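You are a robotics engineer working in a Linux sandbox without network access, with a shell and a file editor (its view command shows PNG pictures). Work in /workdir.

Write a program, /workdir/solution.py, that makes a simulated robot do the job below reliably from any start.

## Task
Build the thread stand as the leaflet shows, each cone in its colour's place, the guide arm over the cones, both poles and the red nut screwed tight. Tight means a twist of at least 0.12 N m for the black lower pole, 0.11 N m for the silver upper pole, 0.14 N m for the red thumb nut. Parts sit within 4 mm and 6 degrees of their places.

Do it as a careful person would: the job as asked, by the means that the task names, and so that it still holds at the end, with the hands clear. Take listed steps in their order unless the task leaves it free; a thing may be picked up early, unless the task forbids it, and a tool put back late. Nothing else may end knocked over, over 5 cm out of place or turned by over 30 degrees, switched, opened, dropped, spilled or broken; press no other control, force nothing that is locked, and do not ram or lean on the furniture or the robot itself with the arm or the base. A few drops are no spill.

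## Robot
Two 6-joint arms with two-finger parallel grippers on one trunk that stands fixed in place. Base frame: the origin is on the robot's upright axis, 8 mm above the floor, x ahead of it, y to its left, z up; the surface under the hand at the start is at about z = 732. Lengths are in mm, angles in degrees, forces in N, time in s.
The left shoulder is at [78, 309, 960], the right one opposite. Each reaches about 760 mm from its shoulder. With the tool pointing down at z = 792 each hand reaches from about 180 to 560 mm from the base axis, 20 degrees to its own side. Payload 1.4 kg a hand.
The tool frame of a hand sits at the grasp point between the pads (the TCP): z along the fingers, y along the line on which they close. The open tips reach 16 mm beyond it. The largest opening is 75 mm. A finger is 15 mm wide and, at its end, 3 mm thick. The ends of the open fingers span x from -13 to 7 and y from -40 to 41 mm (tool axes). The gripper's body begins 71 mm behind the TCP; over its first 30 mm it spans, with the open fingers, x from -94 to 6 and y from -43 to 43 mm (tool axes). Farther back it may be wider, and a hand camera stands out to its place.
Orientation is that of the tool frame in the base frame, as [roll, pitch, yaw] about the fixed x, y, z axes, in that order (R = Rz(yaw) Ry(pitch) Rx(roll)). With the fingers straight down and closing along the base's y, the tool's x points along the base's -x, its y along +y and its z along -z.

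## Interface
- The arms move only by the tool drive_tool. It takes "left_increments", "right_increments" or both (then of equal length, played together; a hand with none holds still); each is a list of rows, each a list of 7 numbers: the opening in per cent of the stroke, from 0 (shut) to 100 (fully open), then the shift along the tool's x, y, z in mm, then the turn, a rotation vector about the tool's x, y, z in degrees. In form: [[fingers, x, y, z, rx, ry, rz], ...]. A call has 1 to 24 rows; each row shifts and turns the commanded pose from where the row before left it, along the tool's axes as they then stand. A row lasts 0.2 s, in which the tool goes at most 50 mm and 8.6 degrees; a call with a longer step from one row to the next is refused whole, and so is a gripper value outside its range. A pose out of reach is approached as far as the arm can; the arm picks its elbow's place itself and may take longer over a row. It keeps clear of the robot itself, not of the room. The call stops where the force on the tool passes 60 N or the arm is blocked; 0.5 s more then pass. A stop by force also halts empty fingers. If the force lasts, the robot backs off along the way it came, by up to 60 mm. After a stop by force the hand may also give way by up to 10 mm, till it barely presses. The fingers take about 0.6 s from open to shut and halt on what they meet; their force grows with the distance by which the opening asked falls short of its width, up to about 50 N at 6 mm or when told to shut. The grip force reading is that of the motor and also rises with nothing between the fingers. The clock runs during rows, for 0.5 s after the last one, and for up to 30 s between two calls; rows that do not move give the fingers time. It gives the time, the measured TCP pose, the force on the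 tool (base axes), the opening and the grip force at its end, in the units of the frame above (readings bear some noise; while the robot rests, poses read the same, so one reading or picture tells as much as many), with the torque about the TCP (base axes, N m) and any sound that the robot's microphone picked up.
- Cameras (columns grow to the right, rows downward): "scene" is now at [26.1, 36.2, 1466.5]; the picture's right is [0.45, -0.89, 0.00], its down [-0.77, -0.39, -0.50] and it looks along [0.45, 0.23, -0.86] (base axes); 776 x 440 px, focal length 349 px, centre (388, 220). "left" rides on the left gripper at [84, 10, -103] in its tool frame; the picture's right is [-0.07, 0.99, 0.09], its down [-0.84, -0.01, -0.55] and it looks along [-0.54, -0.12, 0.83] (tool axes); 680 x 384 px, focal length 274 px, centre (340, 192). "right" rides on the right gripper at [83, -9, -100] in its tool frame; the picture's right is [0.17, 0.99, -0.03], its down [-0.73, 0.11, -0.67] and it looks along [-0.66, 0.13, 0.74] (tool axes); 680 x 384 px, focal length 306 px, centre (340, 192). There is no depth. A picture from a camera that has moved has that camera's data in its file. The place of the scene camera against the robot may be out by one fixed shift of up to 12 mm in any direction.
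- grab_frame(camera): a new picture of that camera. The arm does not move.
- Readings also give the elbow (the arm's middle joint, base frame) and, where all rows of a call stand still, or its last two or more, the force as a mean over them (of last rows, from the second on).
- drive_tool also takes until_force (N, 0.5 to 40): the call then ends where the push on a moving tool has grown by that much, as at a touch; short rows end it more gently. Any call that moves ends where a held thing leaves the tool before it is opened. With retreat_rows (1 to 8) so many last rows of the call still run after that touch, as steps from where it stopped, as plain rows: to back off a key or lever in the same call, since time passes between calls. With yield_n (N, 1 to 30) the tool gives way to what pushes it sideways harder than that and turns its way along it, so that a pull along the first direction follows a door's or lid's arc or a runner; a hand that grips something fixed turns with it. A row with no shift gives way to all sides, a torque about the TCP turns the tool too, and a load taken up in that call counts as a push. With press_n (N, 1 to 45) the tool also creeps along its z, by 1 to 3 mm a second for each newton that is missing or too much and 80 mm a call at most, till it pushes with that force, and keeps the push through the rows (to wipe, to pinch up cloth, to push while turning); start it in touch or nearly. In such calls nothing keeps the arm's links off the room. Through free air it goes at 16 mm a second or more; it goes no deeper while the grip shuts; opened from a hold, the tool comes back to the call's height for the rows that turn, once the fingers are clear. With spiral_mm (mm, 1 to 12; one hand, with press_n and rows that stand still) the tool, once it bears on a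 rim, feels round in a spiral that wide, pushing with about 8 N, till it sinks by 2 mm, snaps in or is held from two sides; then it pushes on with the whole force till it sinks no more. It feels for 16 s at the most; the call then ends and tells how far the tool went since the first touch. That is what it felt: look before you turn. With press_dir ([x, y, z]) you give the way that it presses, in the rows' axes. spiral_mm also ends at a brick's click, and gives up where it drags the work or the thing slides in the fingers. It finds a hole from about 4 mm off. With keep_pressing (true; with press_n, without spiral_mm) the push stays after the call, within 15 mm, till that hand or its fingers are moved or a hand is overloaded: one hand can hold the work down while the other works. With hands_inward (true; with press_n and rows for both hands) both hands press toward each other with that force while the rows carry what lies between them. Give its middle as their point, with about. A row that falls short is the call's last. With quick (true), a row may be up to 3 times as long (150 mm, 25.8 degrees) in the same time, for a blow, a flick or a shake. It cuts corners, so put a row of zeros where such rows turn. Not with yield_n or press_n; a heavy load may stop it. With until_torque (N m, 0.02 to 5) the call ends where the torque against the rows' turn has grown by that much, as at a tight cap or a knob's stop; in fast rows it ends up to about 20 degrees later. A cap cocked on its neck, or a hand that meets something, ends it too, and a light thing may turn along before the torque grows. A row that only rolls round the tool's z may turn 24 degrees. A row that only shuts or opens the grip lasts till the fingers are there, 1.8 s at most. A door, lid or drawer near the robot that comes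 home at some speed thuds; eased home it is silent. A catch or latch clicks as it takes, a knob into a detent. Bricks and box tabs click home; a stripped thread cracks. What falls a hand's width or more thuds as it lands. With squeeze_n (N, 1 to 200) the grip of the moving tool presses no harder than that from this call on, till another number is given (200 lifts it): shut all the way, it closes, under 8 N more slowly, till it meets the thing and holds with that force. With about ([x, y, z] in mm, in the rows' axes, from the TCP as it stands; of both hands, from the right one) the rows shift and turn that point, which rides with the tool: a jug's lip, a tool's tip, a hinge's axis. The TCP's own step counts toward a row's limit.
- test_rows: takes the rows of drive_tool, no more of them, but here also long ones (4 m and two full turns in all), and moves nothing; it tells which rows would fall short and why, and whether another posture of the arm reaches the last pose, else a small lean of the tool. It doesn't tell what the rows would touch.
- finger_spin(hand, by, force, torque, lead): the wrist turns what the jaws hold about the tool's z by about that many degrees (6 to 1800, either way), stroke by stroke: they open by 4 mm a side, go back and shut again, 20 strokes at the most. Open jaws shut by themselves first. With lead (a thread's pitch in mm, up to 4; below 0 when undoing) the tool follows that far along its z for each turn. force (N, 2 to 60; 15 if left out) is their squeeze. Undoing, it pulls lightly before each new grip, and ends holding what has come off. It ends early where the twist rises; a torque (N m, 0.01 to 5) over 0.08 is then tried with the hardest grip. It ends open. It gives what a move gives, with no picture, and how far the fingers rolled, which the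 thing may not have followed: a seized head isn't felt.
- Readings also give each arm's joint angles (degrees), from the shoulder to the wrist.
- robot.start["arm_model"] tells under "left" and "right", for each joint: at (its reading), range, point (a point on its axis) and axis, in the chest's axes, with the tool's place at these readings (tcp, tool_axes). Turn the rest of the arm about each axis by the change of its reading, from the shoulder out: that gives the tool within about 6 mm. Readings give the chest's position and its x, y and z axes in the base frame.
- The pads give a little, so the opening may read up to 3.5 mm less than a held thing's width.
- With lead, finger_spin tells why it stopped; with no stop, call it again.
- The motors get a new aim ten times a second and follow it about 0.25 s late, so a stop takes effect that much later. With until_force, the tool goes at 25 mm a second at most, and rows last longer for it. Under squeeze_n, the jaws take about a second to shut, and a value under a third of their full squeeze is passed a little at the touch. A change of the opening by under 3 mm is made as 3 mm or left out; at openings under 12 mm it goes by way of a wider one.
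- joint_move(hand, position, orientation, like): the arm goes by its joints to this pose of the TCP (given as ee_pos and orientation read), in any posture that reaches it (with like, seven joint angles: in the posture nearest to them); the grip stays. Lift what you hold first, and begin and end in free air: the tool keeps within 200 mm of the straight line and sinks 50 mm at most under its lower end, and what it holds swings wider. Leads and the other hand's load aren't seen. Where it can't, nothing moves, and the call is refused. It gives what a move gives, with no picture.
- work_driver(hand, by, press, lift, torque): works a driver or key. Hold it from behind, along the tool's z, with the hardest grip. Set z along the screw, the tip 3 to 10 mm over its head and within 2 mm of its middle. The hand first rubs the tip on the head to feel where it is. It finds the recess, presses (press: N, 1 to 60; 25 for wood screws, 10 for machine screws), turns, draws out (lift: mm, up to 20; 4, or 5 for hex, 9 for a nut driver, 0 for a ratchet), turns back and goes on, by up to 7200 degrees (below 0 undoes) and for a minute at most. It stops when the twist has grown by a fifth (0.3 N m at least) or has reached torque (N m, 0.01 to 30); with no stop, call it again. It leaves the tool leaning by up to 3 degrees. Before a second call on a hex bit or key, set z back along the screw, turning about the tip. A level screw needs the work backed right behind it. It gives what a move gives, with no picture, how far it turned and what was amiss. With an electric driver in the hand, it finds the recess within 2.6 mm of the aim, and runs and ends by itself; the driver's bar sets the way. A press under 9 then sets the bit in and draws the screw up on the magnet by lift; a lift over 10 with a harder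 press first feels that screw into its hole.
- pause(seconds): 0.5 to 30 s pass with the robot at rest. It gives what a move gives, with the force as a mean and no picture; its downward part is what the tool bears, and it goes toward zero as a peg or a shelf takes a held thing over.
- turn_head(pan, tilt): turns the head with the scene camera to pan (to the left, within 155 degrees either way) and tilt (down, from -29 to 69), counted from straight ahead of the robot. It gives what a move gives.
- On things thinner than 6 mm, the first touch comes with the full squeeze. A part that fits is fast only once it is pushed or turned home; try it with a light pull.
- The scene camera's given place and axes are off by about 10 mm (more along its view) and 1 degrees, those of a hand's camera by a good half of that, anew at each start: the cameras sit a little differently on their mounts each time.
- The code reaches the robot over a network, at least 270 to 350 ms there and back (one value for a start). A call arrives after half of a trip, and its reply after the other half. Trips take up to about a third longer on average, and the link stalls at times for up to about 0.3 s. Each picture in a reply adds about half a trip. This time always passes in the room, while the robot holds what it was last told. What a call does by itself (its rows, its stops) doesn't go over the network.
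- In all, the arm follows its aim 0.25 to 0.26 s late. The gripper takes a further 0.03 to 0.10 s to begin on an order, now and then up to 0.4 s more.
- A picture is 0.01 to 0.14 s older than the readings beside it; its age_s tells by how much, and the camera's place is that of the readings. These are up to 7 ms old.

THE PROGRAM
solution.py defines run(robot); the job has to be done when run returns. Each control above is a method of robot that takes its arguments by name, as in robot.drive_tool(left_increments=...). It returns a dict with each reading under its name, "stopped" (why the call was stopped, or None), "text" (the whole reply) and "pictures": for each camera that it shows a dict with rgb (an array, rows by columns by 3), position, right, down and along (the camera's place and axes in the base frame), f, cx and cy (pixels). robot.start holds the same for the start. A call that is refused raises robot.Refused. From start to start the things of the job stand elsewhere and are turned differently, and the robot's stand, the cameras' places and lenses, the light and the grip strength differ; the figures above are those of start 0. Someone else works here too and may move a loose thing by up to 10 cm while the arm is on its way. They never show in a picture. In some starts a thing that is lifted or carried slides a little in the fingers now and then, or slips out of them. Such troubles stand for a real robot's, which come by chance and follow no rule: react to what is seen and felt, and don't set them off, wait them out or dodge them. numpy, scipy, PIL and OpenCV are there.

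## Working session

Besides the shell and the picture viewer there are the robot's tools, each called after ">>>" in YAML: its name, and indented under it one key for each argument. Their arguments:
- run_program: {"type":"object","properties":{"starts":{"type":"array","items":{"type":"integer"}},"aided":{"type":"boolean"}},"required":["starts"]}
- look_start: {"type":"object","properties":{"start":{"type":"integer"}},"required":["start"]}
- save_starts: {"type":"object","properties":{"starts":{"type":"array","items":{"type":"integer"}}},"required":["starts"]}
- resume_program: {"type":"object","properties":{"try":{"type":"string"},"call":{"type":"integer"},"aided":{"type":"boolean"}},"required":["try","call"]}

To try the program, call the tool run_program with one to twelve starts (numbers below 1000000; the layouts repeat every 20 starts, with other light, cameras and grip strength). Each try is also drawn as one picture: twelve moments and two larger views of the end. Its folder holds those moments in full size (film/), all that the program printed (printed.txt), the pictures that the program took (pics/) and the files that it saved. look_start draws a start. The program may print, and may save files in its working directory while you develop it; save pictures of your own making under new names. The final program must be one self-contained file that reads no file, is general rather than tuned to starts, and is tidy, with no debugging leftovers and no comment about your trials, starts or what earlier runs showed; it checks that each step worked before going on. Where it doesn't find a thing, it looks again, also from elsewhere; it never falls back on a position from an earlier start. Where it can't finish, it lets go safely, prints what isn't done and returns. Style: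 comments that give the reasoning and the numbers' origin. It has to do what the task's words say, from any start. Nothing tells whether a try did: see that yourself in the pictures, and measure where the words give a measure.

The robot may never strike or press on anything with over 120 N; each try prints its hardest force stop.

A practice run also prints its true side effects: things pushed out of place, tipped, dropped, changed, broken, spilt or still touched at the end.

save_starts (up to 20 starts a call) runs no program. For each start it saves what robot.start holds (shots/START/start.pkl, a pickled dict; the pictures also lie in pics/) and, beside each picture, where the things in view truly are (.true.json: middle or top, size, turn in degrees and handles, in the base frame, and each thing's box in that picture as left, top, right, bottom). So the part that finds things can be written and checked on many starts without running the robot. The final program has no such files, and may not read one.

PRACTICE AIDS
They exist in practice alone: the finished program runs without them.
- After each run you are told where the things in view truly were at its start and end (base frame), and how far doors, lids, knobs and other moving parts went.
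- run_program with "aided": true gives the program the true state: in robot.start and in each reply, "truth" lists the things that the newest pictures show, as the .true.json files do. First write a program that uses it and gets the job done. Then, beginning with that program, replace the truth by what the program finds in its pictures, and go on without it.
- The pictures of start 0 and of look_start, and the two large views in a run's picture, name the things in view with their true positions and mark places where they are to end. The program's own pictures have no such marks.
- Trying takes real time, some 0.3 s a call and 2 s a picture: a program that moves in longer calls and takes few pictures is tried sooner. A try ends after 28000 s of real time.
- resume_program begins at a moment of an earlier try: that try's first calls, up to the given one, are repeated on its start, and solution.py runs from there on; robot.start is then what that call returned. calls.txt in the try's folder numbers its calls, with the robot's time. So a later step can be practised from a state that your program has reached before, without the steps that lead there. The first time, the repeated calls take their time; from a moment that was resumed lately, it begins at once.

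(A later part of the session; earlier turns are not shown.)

```bash
cd /workdir && cat src/e_find.py && head -40 src/a_geom.py && cat sub.py
```

```text
# ----------------------------------------------------------------------------
# Finding things by colour. Colours are taken against the grey table in the same
# picture, as logarithms, which cancels the light and the camera's colour cast:
# (lightness, red against green, blue against green), lowest and highest.
# ----------------------------------------------------------------------------
COLOURS = {
    "foot": ((-1.5, -0.3, 0.035), (-0.25, -0.02, 0.35)),
    "rack": ((-1.4, 0.13, -0.9), (0.1, 0.55, -0.2)),
    "guide arm": ((-9, -9, -0.9), (0.1, -0.22, -0.16)),
    "teal cone": ((-9, -9, -0.16), (0, -0.35, 0.4)),
    "orange cone": ((-9, 0.4, -9), (0.1, 1.1, -0.33)),
    "cream cone": ((-1.0, -0.05, -0.4), (0.4, 0.16, -0.07)),
    "dish": ((-9, -0.12, -0.2), (-0.8, 0.25, 0.09)),
    "lower pole": ((-9, -0.15, -0.5), (-0.95, 0.55, 0.15)),
    "nut": ((-9, 0.65, -0.55), (0, 9, 0.4)),
    "eyelet": ((-1.5, 0.17, 0.02), (0.4, 0.8, 0.45)),
}
CARRIERS = {"rack": RACK_TOP, "foot": FOOT_TOP, "guide arm": GUIDE_TOP}      # flat things that others may lie on
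KIT = {"foot": 1, "rack": 1, "guide arm": 1, "teal cone": 1, "orange cone": 1, "cream cone": 1, "lower pole": 1,
       "dish": 3, "centre": 3, "nut": 1, "eyelet": 3, "upper pole": 1, "spindle": 3}


def paint(view, bodies, grow=0):
    """The pixels that these (shape, pose, scale) cover."""
    mask, C = np.zeros(view.rgb.shape[:2], np.uint8), view.camera.pose()
    for shape, T, scale in bodies:
        for cloud in shape.clouds:
            P = apply(T, cloud * scale)
            P = P[(P - C[:3, 3]) @ C[:3, 2] > 15]
            if len(P) > 2:
                corners = cv2.convexHull(np.round(view.project(P, C) * 8).astype(np.int32))
                cv2.fillConvexPoly(mask, corners, 1, shift=3)
    return cv2.dilate(mask, np.ones((2 * grow + 1,) * 2, np.uint8)) > 0


def bodies_of(things):
    return [(t.shape, t.pose(), t.scale()) for t in things]


def within_reach(world, P, inset=-10):
    """Whether a point lies over the table and within an arm's length (760) of a shoulder."""
    return (np.hypot(P[0] - 60, abs(P[1]) - 300) < 780
            and cv2.pointPolygonTest(world.table_top, (float(P[0]), float(P[1])), True) > inset)


def sample(image, uv):
    return cv2.remap(image, np.asarray(uv, np.float32), None, cv2.INTER_LINEAR, borderMode=cv2.BORDER_REPLICATE)


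def tones(world, view):
    """The picture as (lightness, red, blue) against the bare table."""
    if view.tones is None:
        logs = np.log(view.smooth + 4)
        raw = np.dstack([logs.mean(2), logs[..., 0] - logs[..., 1], logs[..., 2] - logs[..., 1]])
        grid = np.dstack(np.meshgrid(np.arange(0, view.size[0], 4), np.arange(0, view.size[1], 4)))
        P, some = view.on_plane(grid, world.table_z()), raw[::4, ::4]
        grey = (np.abs(some[..., 1:]).max(2) < 0.25) & (some[..., 0] > np.percentile(some[..., 0], 95) - 0.6)
        bare = grey & (np.abs(P[..., 0] - 480) < 220) & (np.abs(P[..., 1] - 150) < 480)
        bare &= ~paint(view, bodies_of(world.things))[::4, ::4]
        view.tones = raw - np.median(some[bare if bare.sum() > 100 else grey if grey.any() else ...], axis=0)
    return view.tones


def table_mask(world, view):
    return cv2.inRange(tones(world, view), (-0.4, -0.07, -0.07), (0.25, 0.07, 0.07))


def find_table(world, view):
    """Widen the table's outline by the largest patch of its grey in this picture."""
    mask = cv2.morphologyEx(table_mask(world, view), cv2.MORPH_OPEN, np.ones((7, 7), np.uint8))
    mask[paint(view, world.robot_bodies(), 12)] = 0
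    patches, _ = cv2.findContours(mask, cv2.RETR_EXTERNAL, cv2.CHAIN_APPROX_SIMPLE)
    corners = view.on_plane(max(patches, key=cv2.contourArea), world.table_z())[..., :2].astype(np.float32)
    world.table_top = cv2.convexHull(corners if world.table_top is None else np.vstack([corners, world.table_top]))


def note_changes(world, view):
    """Mark what differs from the head's earlier pictures. While a part is missing, these are kept as they were."""
    if world.backdrop is None:
        world.backdrop = view.smooth.copy()
        return
    if world.missed:
        view.changed = norm(view.smooth - world.backdrop, axis=2) > 5 * view.grain
    if all(len(world.all(kind)) == count for kind, count in KIT.items()):
        bare = ~paint(view, world.robot_bodies(), 6)
        world.backdrop[bare] = view.smooth[bare]


def centre_contrast(world, view, tops):
    """How clearly a centre's top shows at each of these points: a light disc (r = 15)
    with a dark hole (r = 4), lighter than most of what is around it."""
    tone = tones(world, view)
    hole, top, around = (sample(tone, view.project(tops[:, None] + ring(r, 0, 12))) for r in (0.8, 9.5, 19.5))
    top_light = np.percentile(top[..., 0], 20, axis=1)
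    neutral = np.abs(np.median(top[..., 1:], axis=1)).max(1) < 0.12
    return neutral * np.min([top_light + 0.25, top_light - hole[..., 0].mean(1),
                             np.percentile(top[..., 0] - around[..., 0], 25, axis=1)], axis=0)


def colour_mask(world, view, kind):
    tone = tones(world, view)
    if kind in COLOURS:
        return cv2.inRange(tone, *COLOURS[kind]) > 0
    # White and steel have the table's hue, so they are told by their lightness against what is around.
    light = np.clip(tone[..., 0] * 100 + 180, 0, 255).astype(np.uint8)
    around = cv2.medianBlur(np.maximum(light, 150)[::3, ::3], 31)
    against = light - cv2.resize(around, tuple(view.size.tolist())).astype(float)
    if kind == "centre":
        return (against > 9) & (np.abs(tone[..., 1:]).max(2) < 0.09)
    return (np.abs(against) > 12) & (np.abs(tone[..., 1:]).max(2) < 0.4)


def has_colour(world, view, thing):
    """Whether the picture has the thing's colour where the thing is believed to show."""
    if thing.kind == "centre" and thing.parent is world.table and tilt_of(thing.pose()) < 5:
        return centre_contrast(world, view, thing.point(ring(2, thing.shape.high[2], 6))).max() > 0.02
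    P = thing.point(thing.shape.cloud[::len(thing.shape.cloud) // 300 + 1])
    uv = view.project(P)
    seen = view.inside(uv) & world.visible(P, view.camera.pose()[:3, 3], world.blockers(), thing)
    pixels = tuple(np.round(uv[seen, ::-1]).astype(int).T)
    if not seen.any():
        return True
    if thing.kind in COLOURS:
        return colour_mask(world, view, thing.kind)[pixels].mean() > 0.3
    return thing.match > 0.25 and colour_mask(world, view, "lower pole")[pixels].mean() < 0.35


def resting_pose(kind, R, scale):
    """The pose of a part that is turned by R and rests with its middle over the origin."""
    shape = SHAPES[kind]
    return pose(R, -scale * (level(R @ shape.middle) + Z * (shape.cloud @ R[2]).min()))


def resting_turns(kind, fallen):
    """The ways a part can be turned as it rests on a level face."""
    if kind in CARRIERS:
        turns = [turn(Z * yaw) for yaw in range(0, 360, 6)]
    else:
        turns = [np.eye(3)]
        if fallen:
            turns += [turn(X * 180)] * (kind in ("eyelet", "nut", "centre"))
            turns += [turn(Z * yaw) @ turn(X * tilt) for tilt in FALLEN_TILTS.get(kind, ()) for yaw in range(0, 360, 15)]
    return turns


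# How far a fallen part's axis is from upright, by its profile; an eyelet also rests on stem and rim.
FALLEN_TILTS = {"eyelet": (54, 90), "spindle": (90,), "lower pole": (90,), "upper pole": (90,), "centre": (100,),
                "nut": (90,), **{cone: (94,) for cone in CONES}}


def resting_place(world, view, kind, uv, height):
    """The point under a thing whose middle, height above its support, shows at uv."""
    for carrier in world.things if kind not in CARRIERS else ():
        if carrier.kind in CARRIERS and carrier.parent is world.table:
            top = CARRIERS[carrier.kind] * carrier.scale()
            P = view.on_plane(uv, world.table_z() + top + height) - Z * height
            if carrier.shape.distance(apply(inv(carrier.pose()), [P - Z]) / carrier.scale())[0] < 1:
                return P
    return view.on_plane(uv, world.table_z() + height) - Z * height


def best_overlap(world, view, kind, mask, unknown, blob, turns):
    """The resting poses, moved to where their silhouettes cover a blob best: (overlap, pose)."""
    shape, scale, results = SHAPES[kind], world.belief.x[world.size][0], []
    left, top, width, height = blob
    middle = np.array([left + (width - 1) / 2, top + (height - 1) / 2])
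    for rest in (resting_pose(kind, R, scale) for R in turns):
        lift = apply(rest, shape.middle * scale)[2]
        drawn = paint(view, [(shape, shifted(rest, resting_place(world, view, kind, middle, lift)), scale)])
        x, y, w, h = cv2.boundingRect(drawn.astype(np.uint8))
        if not w:
            continue
        # The silhouette with a border of three pixels, slid over the blob.
        inner = np.pad(drawn[y:y + h, x:x + w], 3).astype(np.float32)
        border = cv2.dilate(inner, np.ones((7, 7), np.uint8)) - inner
        slide = np.abs([width - w, height - h]) // 2 + np.array([w, h]) // 4 + 2
        size, at = tuple((2 * slide + [w + 6, h + 6]).tolist()), (x + (w - 1) / 2, y + (h - 1) / 2)
        coloured, hidden = cv2.getRectSubPix(mask, size, at), cv2.getRectSubPix(unknown, size, at)
        covered, spilt, covered_up = (cv2.matchTemplate(a, b, cv2.TM_CCORR)
                                      for a, b in ((coloured, inner), (coloured, border), (hidden, inner)))
        overlap = covered / (inner.sum() - 0.8 * covered_up + spilt)
        _, best, _, where = cv2.minMaxLoc(overlap)
        uv = middle + (where - slide) * (best > 0)
        results.append((best, shifted(rest, resting_place(world, view, kind, uv, lift))))
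    return sorted(results, key=lambda result: -result[0])


def overlaps_others(world, thing):
    P = thing.point(thing.shape.cloud[::3])
    return any(t is not thing and t.kind not in CARRIERS
               and t.shape.distance(apply(inv(t.pose()), P) / t.scale()).min() < -5 for t in world.things)


def guess_by_colour(world, view, kind, unknown, fallen):
    """Poses whose silhouettes cover patches of the kind's colour, the best first."""
    shape, eye = SHAPES[kind], view.camera.pose()[:3, 3]
    mask = colour_mask(world, view, kind) & ~unknown
    joined = cv2.morphologyEx(mask.astype(np.uint8), cv2.MORPH_CLOSE, np.ones((3, 3), np.uint8))
    _, _, stats, middles = cv2.connectedComponentsWithStats(joined)
    mask, unknown, guesses = mask.astype(np.float32), unknown.astype(np.float32), []
    for (*blob, area), middle in zip(stats[1:], middles[1:]):
        if area < 4:
            continue
        P = view.on_plane(middle, world.table_z() + shape.middle[2])
        across = 2 * shape.radius * view.f / norm(P - eye)
        if within_reach(world, P) and area > 0.02 * across ** 2 and 0.25 * across < max(blob[2:]) < 4 * across:
            guesses += best_overlap(world, view, kind, mask, unknown, blob, resting_turns(kind, fallen))[:1]
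    last = world.missed.get(kind)       # a thing that is missed is most likely near where it was
    guesses.sort(key=lambda guess: (apart(guess[1], last[1])[0] / 800 if last else 0) - guess[0])
    return [T for overlap, T in guesses if overlap > (0.4 if kind in COLOURS else 0.2)]


def guess_centres(world, view, unknown):
    """Poses of upright centres, from dark dots that a light disc surrounds."""
    light = cv2.GaussianBlur(tones(world, view)[..., 0], (0, 0), 0.8)
    dots = (light == cv2.erode(light, np.ones((5, 5)))) & (light < cv2.blur(light, (15, 15)) + 0.02) & ~unknown
    height, guesses = SHAPES["centre"].high[2], []
    dots = np.argwhere(dots)[:30000, ::-1]
    for floor in world.table_z() + np.array([0, FOOT_TOP]) if len(dots) else ():
        contrast = centre_contrast(world, view, view.on_plane(dots, floor + height))
        for i in np.flatnonzero(contrast > 0.05):
            place = resting_place(world, view, "centre", dots[i], height)
            if abs(place[2] - floor) < 6 and within_reach(world, place):
                guesses.append((contrast[i], pose(p=place)))
    return [T for _, T in sorted(guesses, key=lambda guess: -guess[0])]


def plausible(world, view, thing):
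    middle = thing.point(thing.shape.middle)
    return (has_colour(world, view, thing) and not overlaps_others(world, thing)
            and not any(kind == thing.kind and norm(middle - place) < 15 for kind, place in world.phantoms))


def try_pose(world, view, kind, T, spread, ignore=None):
    """Add a thing to the world if the picture shows it about at T."""
    thing = world.add(kind, world.table, inv(world.table.pose()) @ T, spread)
    if world.fit(view, [thing], world.blockers(), lambda t: plausible(world, view, t), ignore):
        return thing
    world.forget(thing)
    return None


def trial(world, view, kind, T, spread, ignore=None):
    """How well try_pose would match, and at which pose. Nothing is changed."""
    before = world.belief.x.copy(), world.belief.P.copy()
    thing = try_pose(world, view, kind, T, spread, ignore)
    result = (thing.support, thing.pose()) if thing else (0.0, T)
    if thing:
        world.forget(thing)
    world.belief.x, world.belief.P = before
    return result


def freedom(kind, T, shift, leaning=False):
    """The doubt in a guessed pose. A part that leans on an edge may be at any height and tilt."""
    spin = 4.0 * (kind in CARRIERS) + 10.0 * (5 < tilt_of(T) < 175)
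    return lying(shift, spin, 6, 10) if leaning else lying(shift, spin)


def coverage(world, view, thing):
    """How well a thing's silhouette and its colour in the picture cover each other."""
    inner, mask = paint(view, bodies_of([thing])), colour_mask(world, view, thing.kind)
    return (inner & mask).sum() / (1 + (inner | mask & paint(view, bodies_of([thing]), 6)).sum())


def likeliest_pose(world, shots, kind, T):
    """Of all the ways in which a part can rest about at T, the one that suits some (view, blockers) best.
    Returns the share of its edges that show, the pose, and whether it leans on something."""
    belief, scale, results = world.belief, world.belief.x[world.size][0], []
    before, first, shape = (belief.x, belief.P), shots[0][0], SHAPES[kind]
    blob = cv2.boundingRect(paint(first, [(shape, T, scale)]).astype(np.uint8))
    mask = colour_mask(world, first, kind).astype(np.float32) * (kind in COLOURS)
    turns = [turn(Z * heading(T[:3, 0]))] if kind in CARRIERS else resting_turns(kind, True)
    guesses = [(T, True)] + [(T, False) for _, T in best_overlap(world, first, kind, mask, 0 * mask, blob, turns)]
    for T, leaning in guesses:
        belief.x, belief.P = before[0].copy(), np.zeros_like(before[1])
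        thing = world.add(kind, world.table, inv(world.table.pose()) @ T, freedom(kind, T, 1 + shape.radius / 8, leaning))
        support = covered = 0.0
        for view, blockers in shots:
            thing.loosen(lying(0.3, height=0))
            world.fit(view, [thing], blockers + [(shape, inv(thing.pose()), scale, thing)])
            support += thing.support / len(shots)
            covered += coverage(world, view, thing) / len(shots)
        # The right face leads by 0.1 to 0.4. A leaning pose can mimic any other, so it has to do clearly better.
        merit = support + covered - 0.12 * leaning + 0.04 * (tilt_of(T) < 5)
        results.append((merit, support, thing.pose(), leaning))
        world.forget(thing)
    belief.x, belief.P = before
    return max(results, key=lambda result: result[0])[1:]


def find_one(world, view, kind, fallen=False):
    """Look in a picture for one more thing of a kind; add it to the world if it is there."""
    # White and steel have no colour of their own. Where it is known what has changed, they are sought only there.
    by_change = fallen and kind not in COLOURS and view.changed is not None
    vague = kind in CARRIERS or fallen and kind not in COLOURS and not by_change
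    others = [t for t in world.things if t.kind not in CARRIERS or vague or t.kind == "rack" and kind in CONES]
    unknown = paint(view, bodies_of(others) + world.robot_bodies(), 1)
    if by_change:
        unknown |= ~view.changed
    if kind == "centre" and not fallen:
        guesses = guess_centres(world, view, unknown)
    else:
        guesses = guess_by_colour(world, view, kind, unknown, fallen)
    for T, leaning in itertools.product(guesses[:5], (False, True)[:1 + fallen]):
        # The rack's board is square, so its holes and block have to tell its front.
        spins = (0, 90, 180, 270) if kind == "rack" else (0,)
        spin = min(spins, key=lambda spin: abs(wrap(heading(T[:3, 1]) + spin)))
        ray = view.camera.pose()[:3, 3] - T[:3, 3]
        T = shifted(T @ pose(turn(Z * spin)), 9 * leaning * unit(ray))
        thing = try_pose(world, view, kind, T, freedom(kind, T, 2 + 0.004 * norm(ray), leaning))
        if thing:
            return thing
    return None


def find_leaflet(world, view):
    """Slide the leaflet's pattern of ink and paper over the table behind the foot."""
    ink = on_leaflet([(-130, 232), (-150, 238), (-170, 240), (-185, 240), (135, 60), (150, 65), (172, 65), (185, 60),
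                      (145, 35), (175, 35), (-55, 218), (40, 222), (70, 217), (150, 224), (180, 217), (-165, 128),
                      (-140, 122), (-70, 126), (-40, 120)])
    paper = on_leaflet([(u, v) for u in (-195, -95, 10, 95, 205) for v in (272, 95)]
                       + [(60, 308), (120, 308), (190, 308), (-160, 205), (160, 18), (100, 45), (-110, 45),
                          (10, 45), (105, 150), (205, 150), (10, 150)])
    light = cv2.GaussianBlur(tones(world, view)[..., 0], (0, 0), 1.2)
    foot, C, guesses = world.one("foot").pose()[:3, 3], view.camera.pose(), []
    places = foot + np.array(list(itertools.product(range(40, 400, 7), range(-350, 550, 7), [0])))
    for yaw, size in itertools.product(range(-122, -57, 4), np.arange(0.76, 1.07, 0.05)):
        R = turn(Z * yaw)
        dark, bright = (sample(light, view.project(places[:, None] + P @ R.T * size, C)) for P in (ink, paper))
        contrast = bright.mean(1) - 2 * bright.std(1) - np.maximum(dark, -0.9).mean(1)
        guesses.append((contrast.max(), size, pose(R, level(places[contrast.argmax()]))))
    for _, size, T in sorted(guesses, key=lambda guess: -guess[0])[:3]:
        world.belief.reset(world.leaflet_size, size, [0.025])
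        leaflet = world.add("leaflet", world.table, T, lying(8, 3, 2, 0.5))
        if world.fit(view, [leaflet], world.blockers(), lambda t: t.match > 0.75):
            break
        world.forget(leaflet)


def read_colour_order(world, view):
    """The cones from left to right, from step 6 and from the picture of the finished stand.
    None unless one order fits clearly best."""
    leaflet, tone = world.one("leaflet"), tones(world, view)
    printed = {"teal cone": (-0.7, 0.0), "orange cone": (0.6, -0.5), "cream cone": (0.05, -0.2)}
    misfits = dict.fromkeys(itertools.permutations(CONES), 0.0)
    for spots in ([(-77.5, 164), (-53.5, 160), (-30.5, 156)], [(34.5, 46), (54.5, 42.5), (72, 39)]):
        P = leaflet.point(on_leaflet(spots))
        uv = np.round(view.project(P)).astype(int)
        if (view.inside(uv) & world.visible(P, view.camera.pose()[:3, 3], world.blockers(), leaflet)).all():
            for order in misfits:
                misfits[order] += np.sum((tone[uv[:, 1], uv[:, 0], 1:] - [printed[cone] for cone in order]) ** 2)
    first, second = sorted(misfits, key=misfits.get)[:2]
    return first if misfits[second] - misfits[first] > 0.2 else None


def find_on_rack(world, view, kind):
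    """The poles mirror the rack, so there they show by their edges rather than their colour.
    They stand behind its block, one on either side."""
    rack = world.one("rack")
    if rack is None:
        return None
    others = paint(view, bodies_of([t for t in world.things if t is not rack]), 2)
    trials = [trial(world, view, kind, pose(p=rack.point([x, 63, RACK_TOP])), lying(11), others) for x in (-43, 43)]
    support, T = max(trials, key=lambda result: result[0])
    return try_pose(world, view, kind, T, lying(4), others) if support > 0.65 else None


def find_missing(world, view):
    """Add whatever of the kit isn't known yet and shows in this picture."""
    for kind, count in KIT.items():
        while kind != "spindle" and len(world.all(kind)) < count:
            thing = (find_on_rack if "pole" in kind else find_one)(world, view, kind)
            if thing is None:
                break
            if kind == "rack":
                for place in RACK_SPINDLES:
                    world.add("spindle", thing, pose(p=place), lying(0.2, tilt=0.4))
        if kind == "foot" and world.one("foot") and not world.one("leaflet") and view.camera.parent is world.head:
            find_leaflet(world, view)


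def refit(world, view, thing):
    """Try whether the picture agrees clearly better if the thing has moved a little.
    In a hand it may have slid farther; to believe that takes a still better fit."""
    before, match, support = world.belief.P, thing.match, thing.support
    held = isinstance(thing.parent, Arm)

    def better(t):
        # Between the fingers it is too dark to go by colour.
        likely = plausible if t.parent is world.table else has_colour
        return t.support > support + gain and (held or t.match > 0.7 and likely(world, view, t))

    for width, gain in ((1, 0.15), (2.7, 0.3))[:1 + (held and support < 0.65)]:
        world.belief.P = before.copy()
        thing.loosen(width * thing.leeway())
        if world.fit(view, [thing], world.blockers(), better):
            return True
    world.belief.P, thing.match, thing.support = before, match, support
    return False


def relocate(world, view, carrier):
    """Look all over a picture for the foot or the rack; what stands on it goes along."""
    family = [t for t in world.things if t.root() is carrier]
    world.things = [t for t in world.things if t not in family]
    twin = find_one(world, view, carrier.kind)
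    if twin:
        carrier.put(world.table, twin.relative(), lying(2, 1))
        world.forget(twin)
    world.things = family + world.things


def in_plain_view(view, thing):
    """Whether most of a thing shows, and from above. At a grazing angle, things merge with those behind."""
    return thing.shown > 0.5 and unit(view.camera.pose()[:3, 3] - thing.point(thing.shape.middle))[2] > 0.33


def keep_up(world, view):
    """Track the known things in a picture. One that doesn't match is looked for close by. A loose
    one is forgotten if its colour has gone too: someone has moved it, or it never was there."""
    found = world.track(view)
    for thing in list(world.things):
        if thing.match is None or thing.shown < 0.3:
            continue
        if isinstance(thing.parent, Arm):
            if (found or thing.parent is view.camera.parent) and thing.support < 0.85 and refit(world, view, thing):
                found.append(thing)
        elif found and thing not in found and (thing.parent is not world.table or in_plain_view(view, thing)):
            if refit(world, view, thing):
                found.append(thing)
            elif thing.kind in ("foot", "rack"):
                relocate(world, view, thing)
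            elif thing.parent is world.table and not has_colour(world, view, thing):
                world.miss(thing)
    return found
import itertools
from contextlib import suppress
from typing import NamedTuple

import cv2
import numpy as np
from scipy.spatial import ConvexHull
from scipy.spatial.transform import Rotation

# ----------------------------------------------------------------------------
# Frames. A pose is a 4 x 4 matrix; lengths are in mm and angles in degrees.
# ----------------------------------------------------------------------------
X, Y, Z = np.eye(3)
RAD = np.pi / 180
norm = np.linalg.norm


def unit(v):
    return np.asarray(v, float) / np.maximum(norm(v, axis=-1, keepdims=True), 1e-9)


def turn(vector):
    """The rotation matrix of a rotation vector."""
    return cv2.Rodrigues(np.asarray(vector, float) * RAD)[0]


def turn_of(R):
    """The rotation vector of a rotation matrix."""
    return Rotation.from_matrix(R).as_rotvec() / RAD


def swing(a, b):
    """The shortest rotation vector that takes direction a to direction b."""
    axis = np.cross(a, b)
    if norm(axis) < 1e-9:
        return np.zeros(3) if np.dot(a, b) > 0 else 180 * unit(np.cross(a, X + 0.3 * Y))
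    return unit(axis) * np.arctan2(norm(axis), np.dot(a, b)) / RAD


def pose(R=np.eye(3), p=(0, 0, 0)):
def sub(f,a,b,n=1):
    if '/' not in f and not f.endswith('.py'):
        import glob; f=glob.glob(f'/workdir/src/{f}_*.py')[0]
    s=open(f).read(); assert a in s,(f,a); assert n!=1 or s.count(a)==1,('many',f,a); open(f,'w').write(s.replace(a,b))
def cut(f,a,b,new):
    "replace from marker a up to (not including) marker b (None: end)"
    if '/' not in f and not f.endswith('.py'):
        import glob; f=glob.glob(f'/workdir/src/{f}_*.py')[0]
    s=open(f).read(); i=s.index(a); j=len(s) if b is None else s.index(b,i+1); open(f,'w').write(s[:i]+new+s[j:])
```

```bash
cd /workdir && sed -n 1,150p src/d_world.py && cat src/g_look.py && grep -h "final" runs/027_start*/d/out.txt | head -80
```

```text
# ----------------------------------------------------------------------------
# Pictures.
# ----------------------------------------------------------------------------
class View:
    """One picture, with the camera frame that took it."""

    def __init__(self, picture, camera):
        self.camera, self.f = camera, float(picture["f"])
        self.centre = np.array([picture["cx"], picture["cy"]]) - 0.5       # pixel centres lie on whole numbers
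        self.rgb = np.asarray(picture["rgb"], np.float32)
        self.smooth = cv2.GaussianBlur(self.rgb, (0, 0), 0.6)
        self.size = np.array(self.rgb.shape[1::-1])
        # An edge must stand out from the camera's grain, which most neighbours differ by.
        self.grain = max(1.0, float(np.median(norm(self.smooth[::3, 2::3] - self.smooth[::3, :-2:3], axis=2))))
        self.maps, self.tones, self.changed, self.found = None, None, None, []

    def project(self, P, C=None):
        C = self.camera.pose() if C is None else C
        local = (P - C[:3, 3]) @ C[:3, :3]
        return local[..., :2] / np.maximum(local[..., 2:], 1.0) * self.f + self.centre

    def inside(self, uv, border=4):
        return ((uv > border) & (uv < self.size - 1 - border)).all(-1)

    def on_plane(self, uv, z):
        """Where the rays through these pixels meet a level plane."""
        C = self.camera.pose()
        flat = (np.asarray(uv, float) - self.centre) / self.f
        ray = np.concatenate([flat, np.ones_like(flat[..., :1])], -1) @ C[:3, :3].T
        return C[:3, 3] + ray * (z - C[2, 3]) / np.minimum(ray[..., 2:], -1e-3)

    def edge_maps(self):
        """For eight directions, how clearly an edge crosses each pixel that way (0 to 1)."""
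        if self.maps is None:
            soft = cv2.GaussianBlur(self.rgb, (0, 0), 1.0)
            gx, gy = cv2.Sobel(soft, -1, 1, 0, scale=1 / 8), cv2.Sobel(soft, -1, 0, 1, scale=1 / 8)
            xx, xy, yy = (np.einsum("ijk,ijk->ij", a, b) for a, b in ((gx, gx), (gx, gy), (gy, gy)))
            power = xx + yy + 1e-6
            strength = np.sqrt(power) / (np.sqrt(power) + 2 * self.grain) * power / (power + 0.3 * self.grain ** 2)
            c, s = (xx - yy) / power, 2 * xy / power
            self.maps = np.array([cv2.GaussianBlur(strength * np.maximum(c * np.cos(a) + s * np.sin(a), 0) ** 2,
                                                   (0, 0), 0.8) for a in np.arange(8, dtype=np.float32) * np.pi / 4])
        return self.maps

    def nearest_edges(self, uv, normals, reach):
        """For each point, how far along its normal the likeliest edge is, and a weight for it."""
        along = np.arange(-2.5 * reach - 2, 2.5 * reach + 2.01, 0.5)
        line = uv[:, None] + along[:, None] * normals[:, None]
        beside = normals[:, None, ::-1] * [1, -1]
        profile = np.mean([cv2.remap(self.smooth, (line + k * beside).astype(np.float32), None, cv2.INTER_LINEAR,
                                     borderMode=cv2.BORDER_REPLICATE) for k in (-1, 0, 1)], axis=0)
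        slope = norm(profile[:, 4:] - profile[:, :-4], axis=2) / self.grain
        left, mid, right, along = slope[:, :-2], slope[:, 1:-1], slope[:, 2:], along[3:-3]
        merit = (mid > left) * (mid >= right) * (mid > 1.8) * np.minimum(mid, 12) * np.exp(-0.5 * (along / reach) ** 2)
        best = np.arange(len(uv)), merit.argmax(1)
        left, mid, right, found = left[best], mid[best], right[best], merit[best] > 0
        offset = along[best[1]] + 0.25 * (left - right) / np.minimum(left - 2 * mid + right, -1e-6)
        return np.where(found, offset, 0), np.where(found, np.minimum(mid / 7, 1), 0)


class Outline:
    """The visible edge points of a body in one picture, in the body's frame."""

    def __init__(self, body, view, points, tangents, sure):
        self.body, self.view, self.points, self.tangents, self.sure = body, view, points, tangents, sure

    def predict(self, C, camera_twists):
        """Pixels, normals, and how the pixels move with the state (n x 2 x state)."""
        body, view = self.body, self.view
        T = body.pose()
        P = apply(T, self.points * body.scale())
        uv = view.project(P, C)
        normals = unit(view.project(P + 0.1 * self.tangents @ T[:3, :3].T, C) - uv)[:, ::-1] * [1, -1]
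        depth = np.maximum((P - C[:3, 3]) @ C[:3, 2], 1.0)
        per_mm = (view.f * C[:3, :2].T - (uv - view.centre)[:, :, None] * C[:3, 2]) / depth[:, None, None]
        J = np.concatenate([per_mm, np.cross(P[:, None], per_mm)], 2).reshape(-1, 6) @ (body.twists() - camera_twists)
        J = J.reshape(len(P), 2, -1)
        if body.size is not None:
            J[:, :, body.size[0]] = np.einsum("nij,nj->ni", per_mm, P - body.root().pose()[:3, 3])
        return uv, normals, J


def hand_bodies(T, gap):
    """(shape, pose, scale) of the fingers, the palm and the camera with the tool at T."""
    fingers = [(shape, T @ pose(p=Y * side * gap / 2), 1.0) for side, shape in FINGERS.items()]
    return fingers + [(PALM, T, 1.0), (HOUSING, T, 1.0)]


class World:
    """The belief, the bodies that it is about, and the fitting of pictures to them."""
    FOUND = 0.55        # a fit in the right place finds 0.7 to 1 of its edges, one in clutter about 0.3

    def __init__(self, start):
        self.belief = belief = Belief()
        self.table, self.head = Table(belief), Head(belief)
        self.size = belief.add([1.0], [0.025])
        self.leaflet_size = belief.add([1.0], [0.0])
        self.arms = {hand: Arm(belief, hand, start) for hand in HANDS}
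        # The spreads of the cameras' places are the task's figures.
        self.cameras = {"scene": Frame(self.head, np.eye(4), [7, 7, 11, 0.8, 0.8, 0.8])}
        for hand, arm in self.arms.items():
            mount = inv(read_pose(start, hand)) @ camera_pose(start["pictures"][hand])
            self.cameras[hand] = Frame(arm, mount, [4, 4, 4, 0.4, 0.4, 0.4])
        self.things = []
        self.missed = {}            # for a kind, the body of the one that was last missed
        self.phantoms = []          # (kind, place) of dismissed finds
        self.unseen_height = 120.0  # hands stay this far over the table until the survey is done
        self.backdrop = None        # the head's pictures without the arms
        self.table_top = None       # the table's outline, once the scene camera has seen it

    def table_z(self):
        return self.table.pose()[2, 3]

    def add(self, kind, parent, local, spread):
        self.things.append(Thing(kind, self.leaflet_size if kind == "leaflet" else self.size, parent, local, spread))
        return self.things[-1]

    def forget(self, thing):
        for rider in [t for t in self.things if t.parent is thing]:
            self.forget(rider)
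        self.things.remove(thing)
        self.belief.reset(thing.index, 0, np.zeros(6))
        self.belief.free += list(thing.index)

    def miss(self, thing):
        """Forget a thing that has left its place."""
        self.missed[thing.kind] = thing.shape, thing.pose(), thing.scale()
        self.forget(thing)

    def dismiss(self, thing):
        """Forget a find that a closer look didn't bear out, and don't be fooled by it again."""
        self.phantoms.append((thing.kind, thing.point(thing.shape.middle)))
        if thing in self.things:
            self.forget(thing)

    def all(self, kind):
        return [t for t in self.things if t.kind == kind]

    def one(self, kind):
        return next(iter(self.all(kind)), None)

    def held(self, hand):
        return next((t for t in self.things if t.parent is self.arms[hand]), None)

    def arm_bodies(self, hand, q=None, gap=None):
        arm = self.arms[hand]
        frames = arm.frames(q)
        return (hand_bodies(frames[6], arm.gap if gap is None else gap)


# ----------------------------------------------------------------------------
# Looking around.
# ----------------------------------------------------------------------------
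def watch(rig, hand, point, cost, reserved=()):
    """Bring a hand's camera to where it sees a point. cost(yaw, pitch, distance) ranks the
    viewpoints. Returns whether one could be reached."""
    world, arm = rig.world, rig.arms[hand]
    room, blockers = Room(world, hand, reserved=reserved), world.blockers([OTHER[hand]])
    options = itertools.product(heading(point - arm.root) + np.arange(-90, 91, 15), range(-30, 61, 15),
                                (170, 210, 260, 320, 390, 470))
    routes = 0
    for option in sorted(options, key=lambda option: cost(*option)):
        T = rig.viewpoint(hand, point, *option)
        q, eye = arm.solve(T), (T @ world.cameras[hand].relative())[:3, 3]
        if joint_room(q) > 4 and q[2] > 42 and world.visible(point[None], eye, blockers)[0] and room.around(q) > 28:
            try:
                rig.go(hand, T)
                return True
            except NoWay:
                routes += 1
                if routes == 3:
                    break
    return False


def near(yaw, pitch, distance):
    """A cost for watch: how far a viewpoint is from this one."""
    return lambda y, p, d: abs(wrap(y - yaw)) + abs(p - pitch) + abs(d - distance) / 4


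def nearest_hand(point):
    return min(HANDS, key=lambda hand: norm(point - ROOTS[hand]))


def face(rig, hand, thing, side, distance=230):
    """Bring a camera close to a thing, so many degrees aside of the arm's direction."""
    P = thing.point(thing.shape.cloud)
    top = level(P.mean(0)) + Z * (P[:, 2].max() + 3)
    return watch(rig, hand, top, near(heading(top - ROOTS[hand]) + side, 15, distance))


def look_at(rig, hand, thing, side, distance=230):
    """Whether a thing shows in a close picture."""
    return face(rig, hand, thing, side, distance) and thing in rig.look(hand).found


def confirm(rig, hand, thing):
    """Look at a thing from other sides until it shows."""
    return any(thing in rig.world.things and look_at(rig, hand, thing, side) for side in (35, -35, 0))


def overlook(rig, pan=15):
    """A picture from the head, with all that it shows taken in."""
    if norm(np.subtract(rig.reply["head pan, tilt"], (pan, 57))) > 2:
        rig.call("turn_head", pan=pan, tilt=57)
    view = rig.picture("scene")
    if rig.world.unseen_height:
        find_table(rig.world, view)
    view.found = keep_up(rig.world, view)
    find_missing(rig.world, view)
    if pan == 15:
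        note_changes(rig.world, view)
    return view


def examine(rig, thing):
    """From afar, a fallen part can't be told from a standing one, nor always from clutter.
    Take close pictures from three sides, and keep the pose that suits them best, if any does."""
    world, shots = rig.world, []
    hand = nearest_hand(thing.pose()[:3, 3])
    rig.park(OTHER[hand])
    for side in (35, -35, 0):
        if face(rig, hand, thing, side, 210):
            view = rig.picture(hand)
            world.track(view)
            view.camera = Still(view.camera)
            shots.append((view, [blocker for blocker in world.blockers() if blocker[3] is not thing]))
    support, T, leaning = likeliest_pose(world, shots, thing.kind, thing.pose()) if shots else (0, None, False)
    debug("examined", thing.kind, "%.2f" % support, thing.pose()[:3, 3], shots and (T[:3, 3], round(tilt_of(T))), leaning)
    if support < (0.48 if thing.kind in STEEL else 0.6):       # steel mirrors the table, which dims its edges
        world.dismiss(thing)
    else:
        thing.put(world.table, inv(world.table.pose()) @ T, 0.25 * np.array(freedom(thing.kind, T, 5, leaning)))
        thing.steady = thing.examined = True


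def loose_parts(world):
    return [t for t in world.things if t.parent is world.table and t.kind not in ("foot", "rack", "leaflet")]


def search_views(rig, kind):
    """Pictures of the whole table: from the head, then from the hands, first where the thing was missed."""
    world = rig.world
    for pan in (15, 40, -15, 15):
        for hand in HANDS:
            rig.park(hand)
        yield overlook(rig, pan)
    places = [world.missed[kind][1][:2, 3]] if kind in world.missed else []
    for place in places + [(x, y) for y in (550, 300, 50, -50, -250) for x in (350, 580)]:
        point = np.array([*place, world.table_z() + 110])
        hand = nearest_hand(point)
        rig.park(OTHER[hand])
        if watch(rig, hand, point, near(heading(point - ROOTS[hand]), -15, 260)):
            yield rig.look(hand)


def look_for(rig, kind, count):
    """Search until so many things of a kind are known for sure, standing or fallen. Returns whether they are."""
    world, views = rig.world, search_views(rig, kind)

    def doubtful():
        return [t for t in loose_parts(world) if t.kind == kind and not t.examined
                and (not t.steady or kind == "eyelet" or kind in world.missed)]

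    while True:
        for thing in doubtful():
            examine(rig, thing)
        if len(world.all(kind)) >= count:
            return True
        view = next(views, None)
        if view is None:
            world.phantoms.clear()      # one of them may have been real
            return False
        if view.found and len(world.all(kind)) < count:
            find_one(world, view, kind, fallen=True)


def calibrate(rig, hand):
    """Show the arm's camera the known things from varied postures; that tells the arm's errors."""
    world, root = rig.world, ROOTS[hand]
    foot = world.one("foot").pose()[:3, 3]
    own = [t.pose()[:3, 3] for t in world.things if t.kind in (CONES if hand == "left" else ("rack", "guide arm"))]
    own = np.mean(own or [foot], axis=0)
    matched = 0
    for share, yaw, pitch, distance in ((0.5, 0, -15, 280), (0.5, 30, 0, 280), (1, 0, 0, 210), (1, -30, -15, 210),
                                        (0, -45, 0, 210), (0, 0, 15, 210), (0, 45, 0, 210)):
        point = foot + share * (own - foot)
        if watch(rig, hand, point + Z * 110, near(heading(point - root) + yaw, pitch, distance)):
            view = rig.picture(hand)
            if rig.opening[hand] > 30 and world.fit_fingers(view, hand):
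                rig.fingers(hand, 25)
                view = rig.picture(hand)
                world.fit_fingers(view, hand)
            matched += len(keep_up(world, view)) > 1
            if matched > 2:
                find_missing(world, view)
    rig.fingers(hand, STROKE)
    rig.park(hand)
    if matched < 4:
        raise Trouble("the %s camera's pictures don't agree with the head's" % hand)


def survey(rig):
    """Find the kit, learn the arms' errors and read the leaflet. Returns the cones from left to right."""
    world = rig.world
    if world.table_top is None:
        view = world.view("scene", rig.robot.start["pictures"]["scene"])
        find_table(world, view)
        if find_one(world, view, "foot"):
            find_leaflet(world, view)       # it stands tall enough to be in an arm's way
    for hand in HANDS:
        rig.opening[hand] = STROKE
        rig.park(hand)
    for pan in (10, 35, -12):
        overlook(rig, pan)
    if not world.one("foot") or not world.one("leaflet"):
        raise Trouble("the foot or the leaflet doesn't show")
    for hand in HANDS:
        calibrate(rig, hand)
    world.unseen_height = 0.0
    orders = [read_colour_order(world, overlook(rig))]
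    for hand, side in itertools.product(HANDS, (0, 30, -30)):
        if orders[-1] and orders.count(orders[-1]) > 1:
            break
        point = world.one("leaflet").point(on_leaflet([(0, 100)])[0] - 5 * Y)
        if watch(rig, hand, point, near(heading(point - ROOTS[hand]) + side, 30, 320)):
            view = rig.look(hand)
            if world.fit(view, [world.one("leaflet")], world.blockers()):
                orders.append(read_colour_order(world, view))
    else:
        raise Trouble("the cones' colours can't be read from the leaflet")
    for kind, count in KIT.items():
        look_for(rig, kind, count)
    return orders[-1]
229  final [0.44 0.74] 0.013900815834205105 0.09700104254611483
877  final [0.59 0.78] -0.012178139093288465 0.07542611690945697
1156  final [0.04 0.44 0.5 ] 0.09240886936912673 0.16446377004918855
1310  final [-0.13  0.49  0.55] 0.9669030312597791 0.16446377004918855
236  final [0.12 0.33 0.37] 0.5435106375340908 0.07424122586148074
818  final [0.05 0.46 0.41] -0.5231236565416975 0.0864111609192742
1071  final [0.11 0.39 0.48] 0.05438858035674521 0.15483170178473946
1229  final [0.25 0.27 0.38 0.32] 0.4908787878666505 0.15483170178473946
247  final [0.08 0.15 0.2  0.23 0.2  0.05 0.16 0.21] 0.12874313436058493 0.10275503018821924
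801  final [0.06 0.16 0.27 0.3  0.06 0.21 0.26 0.16] 0.23948169941336417 0.08736286641560083
1130  final [ 0.03 -0.01  0.15  0.2   0.26  0.19  0.14  0.1 ] 0.20655714720575524 0.16394398120639836
1147  final [0.11 0.13 0.05 0.1  0.28 0.42] 0.2731061378205748 0.16394398120639836
1277  final [ 0.27  0.05  0.08 -0.01  0.14  0.23  0.14  0.14] 0.7097347672014092 0.16394398120639836
1298  final [0.18 0.26 0.17 0.04 0.07 0.17 0.29 0.35] 0.2657014583781727 0.16394398120639836
244  final [ 0.13  0.16  0.17  0.11 -0.02  0.24  0.18  0.22] 0.24413970900671877 0.10887783163657881
822  final [0.19 0.22 0.22 0.12 0.17 0.24 0.23 0.17] -0.49488628196909445 0.0986038149625028
1122  final [0.2  0.22 0.28 0.12 0.14 0.06 0.17 0.25] 0.03208949831185848 0.1642854212174738
1140  final [0.1  0.34 0.51] 0.08871717999899076 0.1642854212174738
1312  final [-0.07  0.27  0.25  0.15  0.13  0.09  0.04  0.18] 0.6365078494747074 0.1642854212174738
1329  final [0.08 0.19 0.28 0.33] 0.18494441638553027 0.1642854212174738
203  final [0.13 0.31 0.21 0.16 0.19 0.17 0.14 0.17] 0.09817035020167175 0.07589888658485328
223  final [0.25 0.32 0.23 0.23 0.3  0.23 0.21 0.26] 0.17732806974466264 0.07589888658485328
818  final [0.15 0.13 0.22 0.21 0.18 0.14 0.25 0.17] -1.0206900821800318 0.10368248298352774
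839  final [0.22 0.16 0.23 0.25 0.16 0.12 0.25 0.21] -1.2254562384186656 0.10368248298352774
1104  final [0.1  0.05 0.14 0.32 0.32] -0.04361911773350435 0.1468064127909757
1326  final [ 0.14  0.07 -0.01  0.13  0.23  0.26  0.23  0.13] 0.3577430988772736 0.1468064127909757
220  final [0.25 0.37 0.47] 0.06570124965986324 0.08213501210430812
769  final [0.4  0.56] -0.38011601610375934 0.08592010480083462
1053  final [0.08 0.33 0.47] -0.04778803136741239 0.12870963875152175
1163  final [0.35 0.25 0.46 0.44] 0.7090943083080727 0.12870963875152175
230  final [0.23 0.27 0.6  0.55] 0.7900547636413044 0.08789712388266482
781  final [0.12 0.37 0.04 0.06 0.29 0.33] -0.2983284091222451 0.06723108782285792
1101  final [0.12 0.08 0.32 0.24 0.31 0.24 0.25 0.2 ] -0.7176608385664913 0.16820090447057842
1240  final [0.19 0.2  0.09 0.01 0.18 0.3  0.36] 0.5848757680557064 0.16820090447057842
200  final [0.05 0.6  0.29] 0.24296878221005613 0.09571844783859643
799  final [0.27 0.29 0.43] -0.6531770946326692 0.12331029990860358
1085  final [0.24 0.33 0.51] -0.1112995162122914 0.15015657267942195
1266  final [0.08 0.21 0.3  0.29] 0.20887542762897482 0.15015657267942195
```

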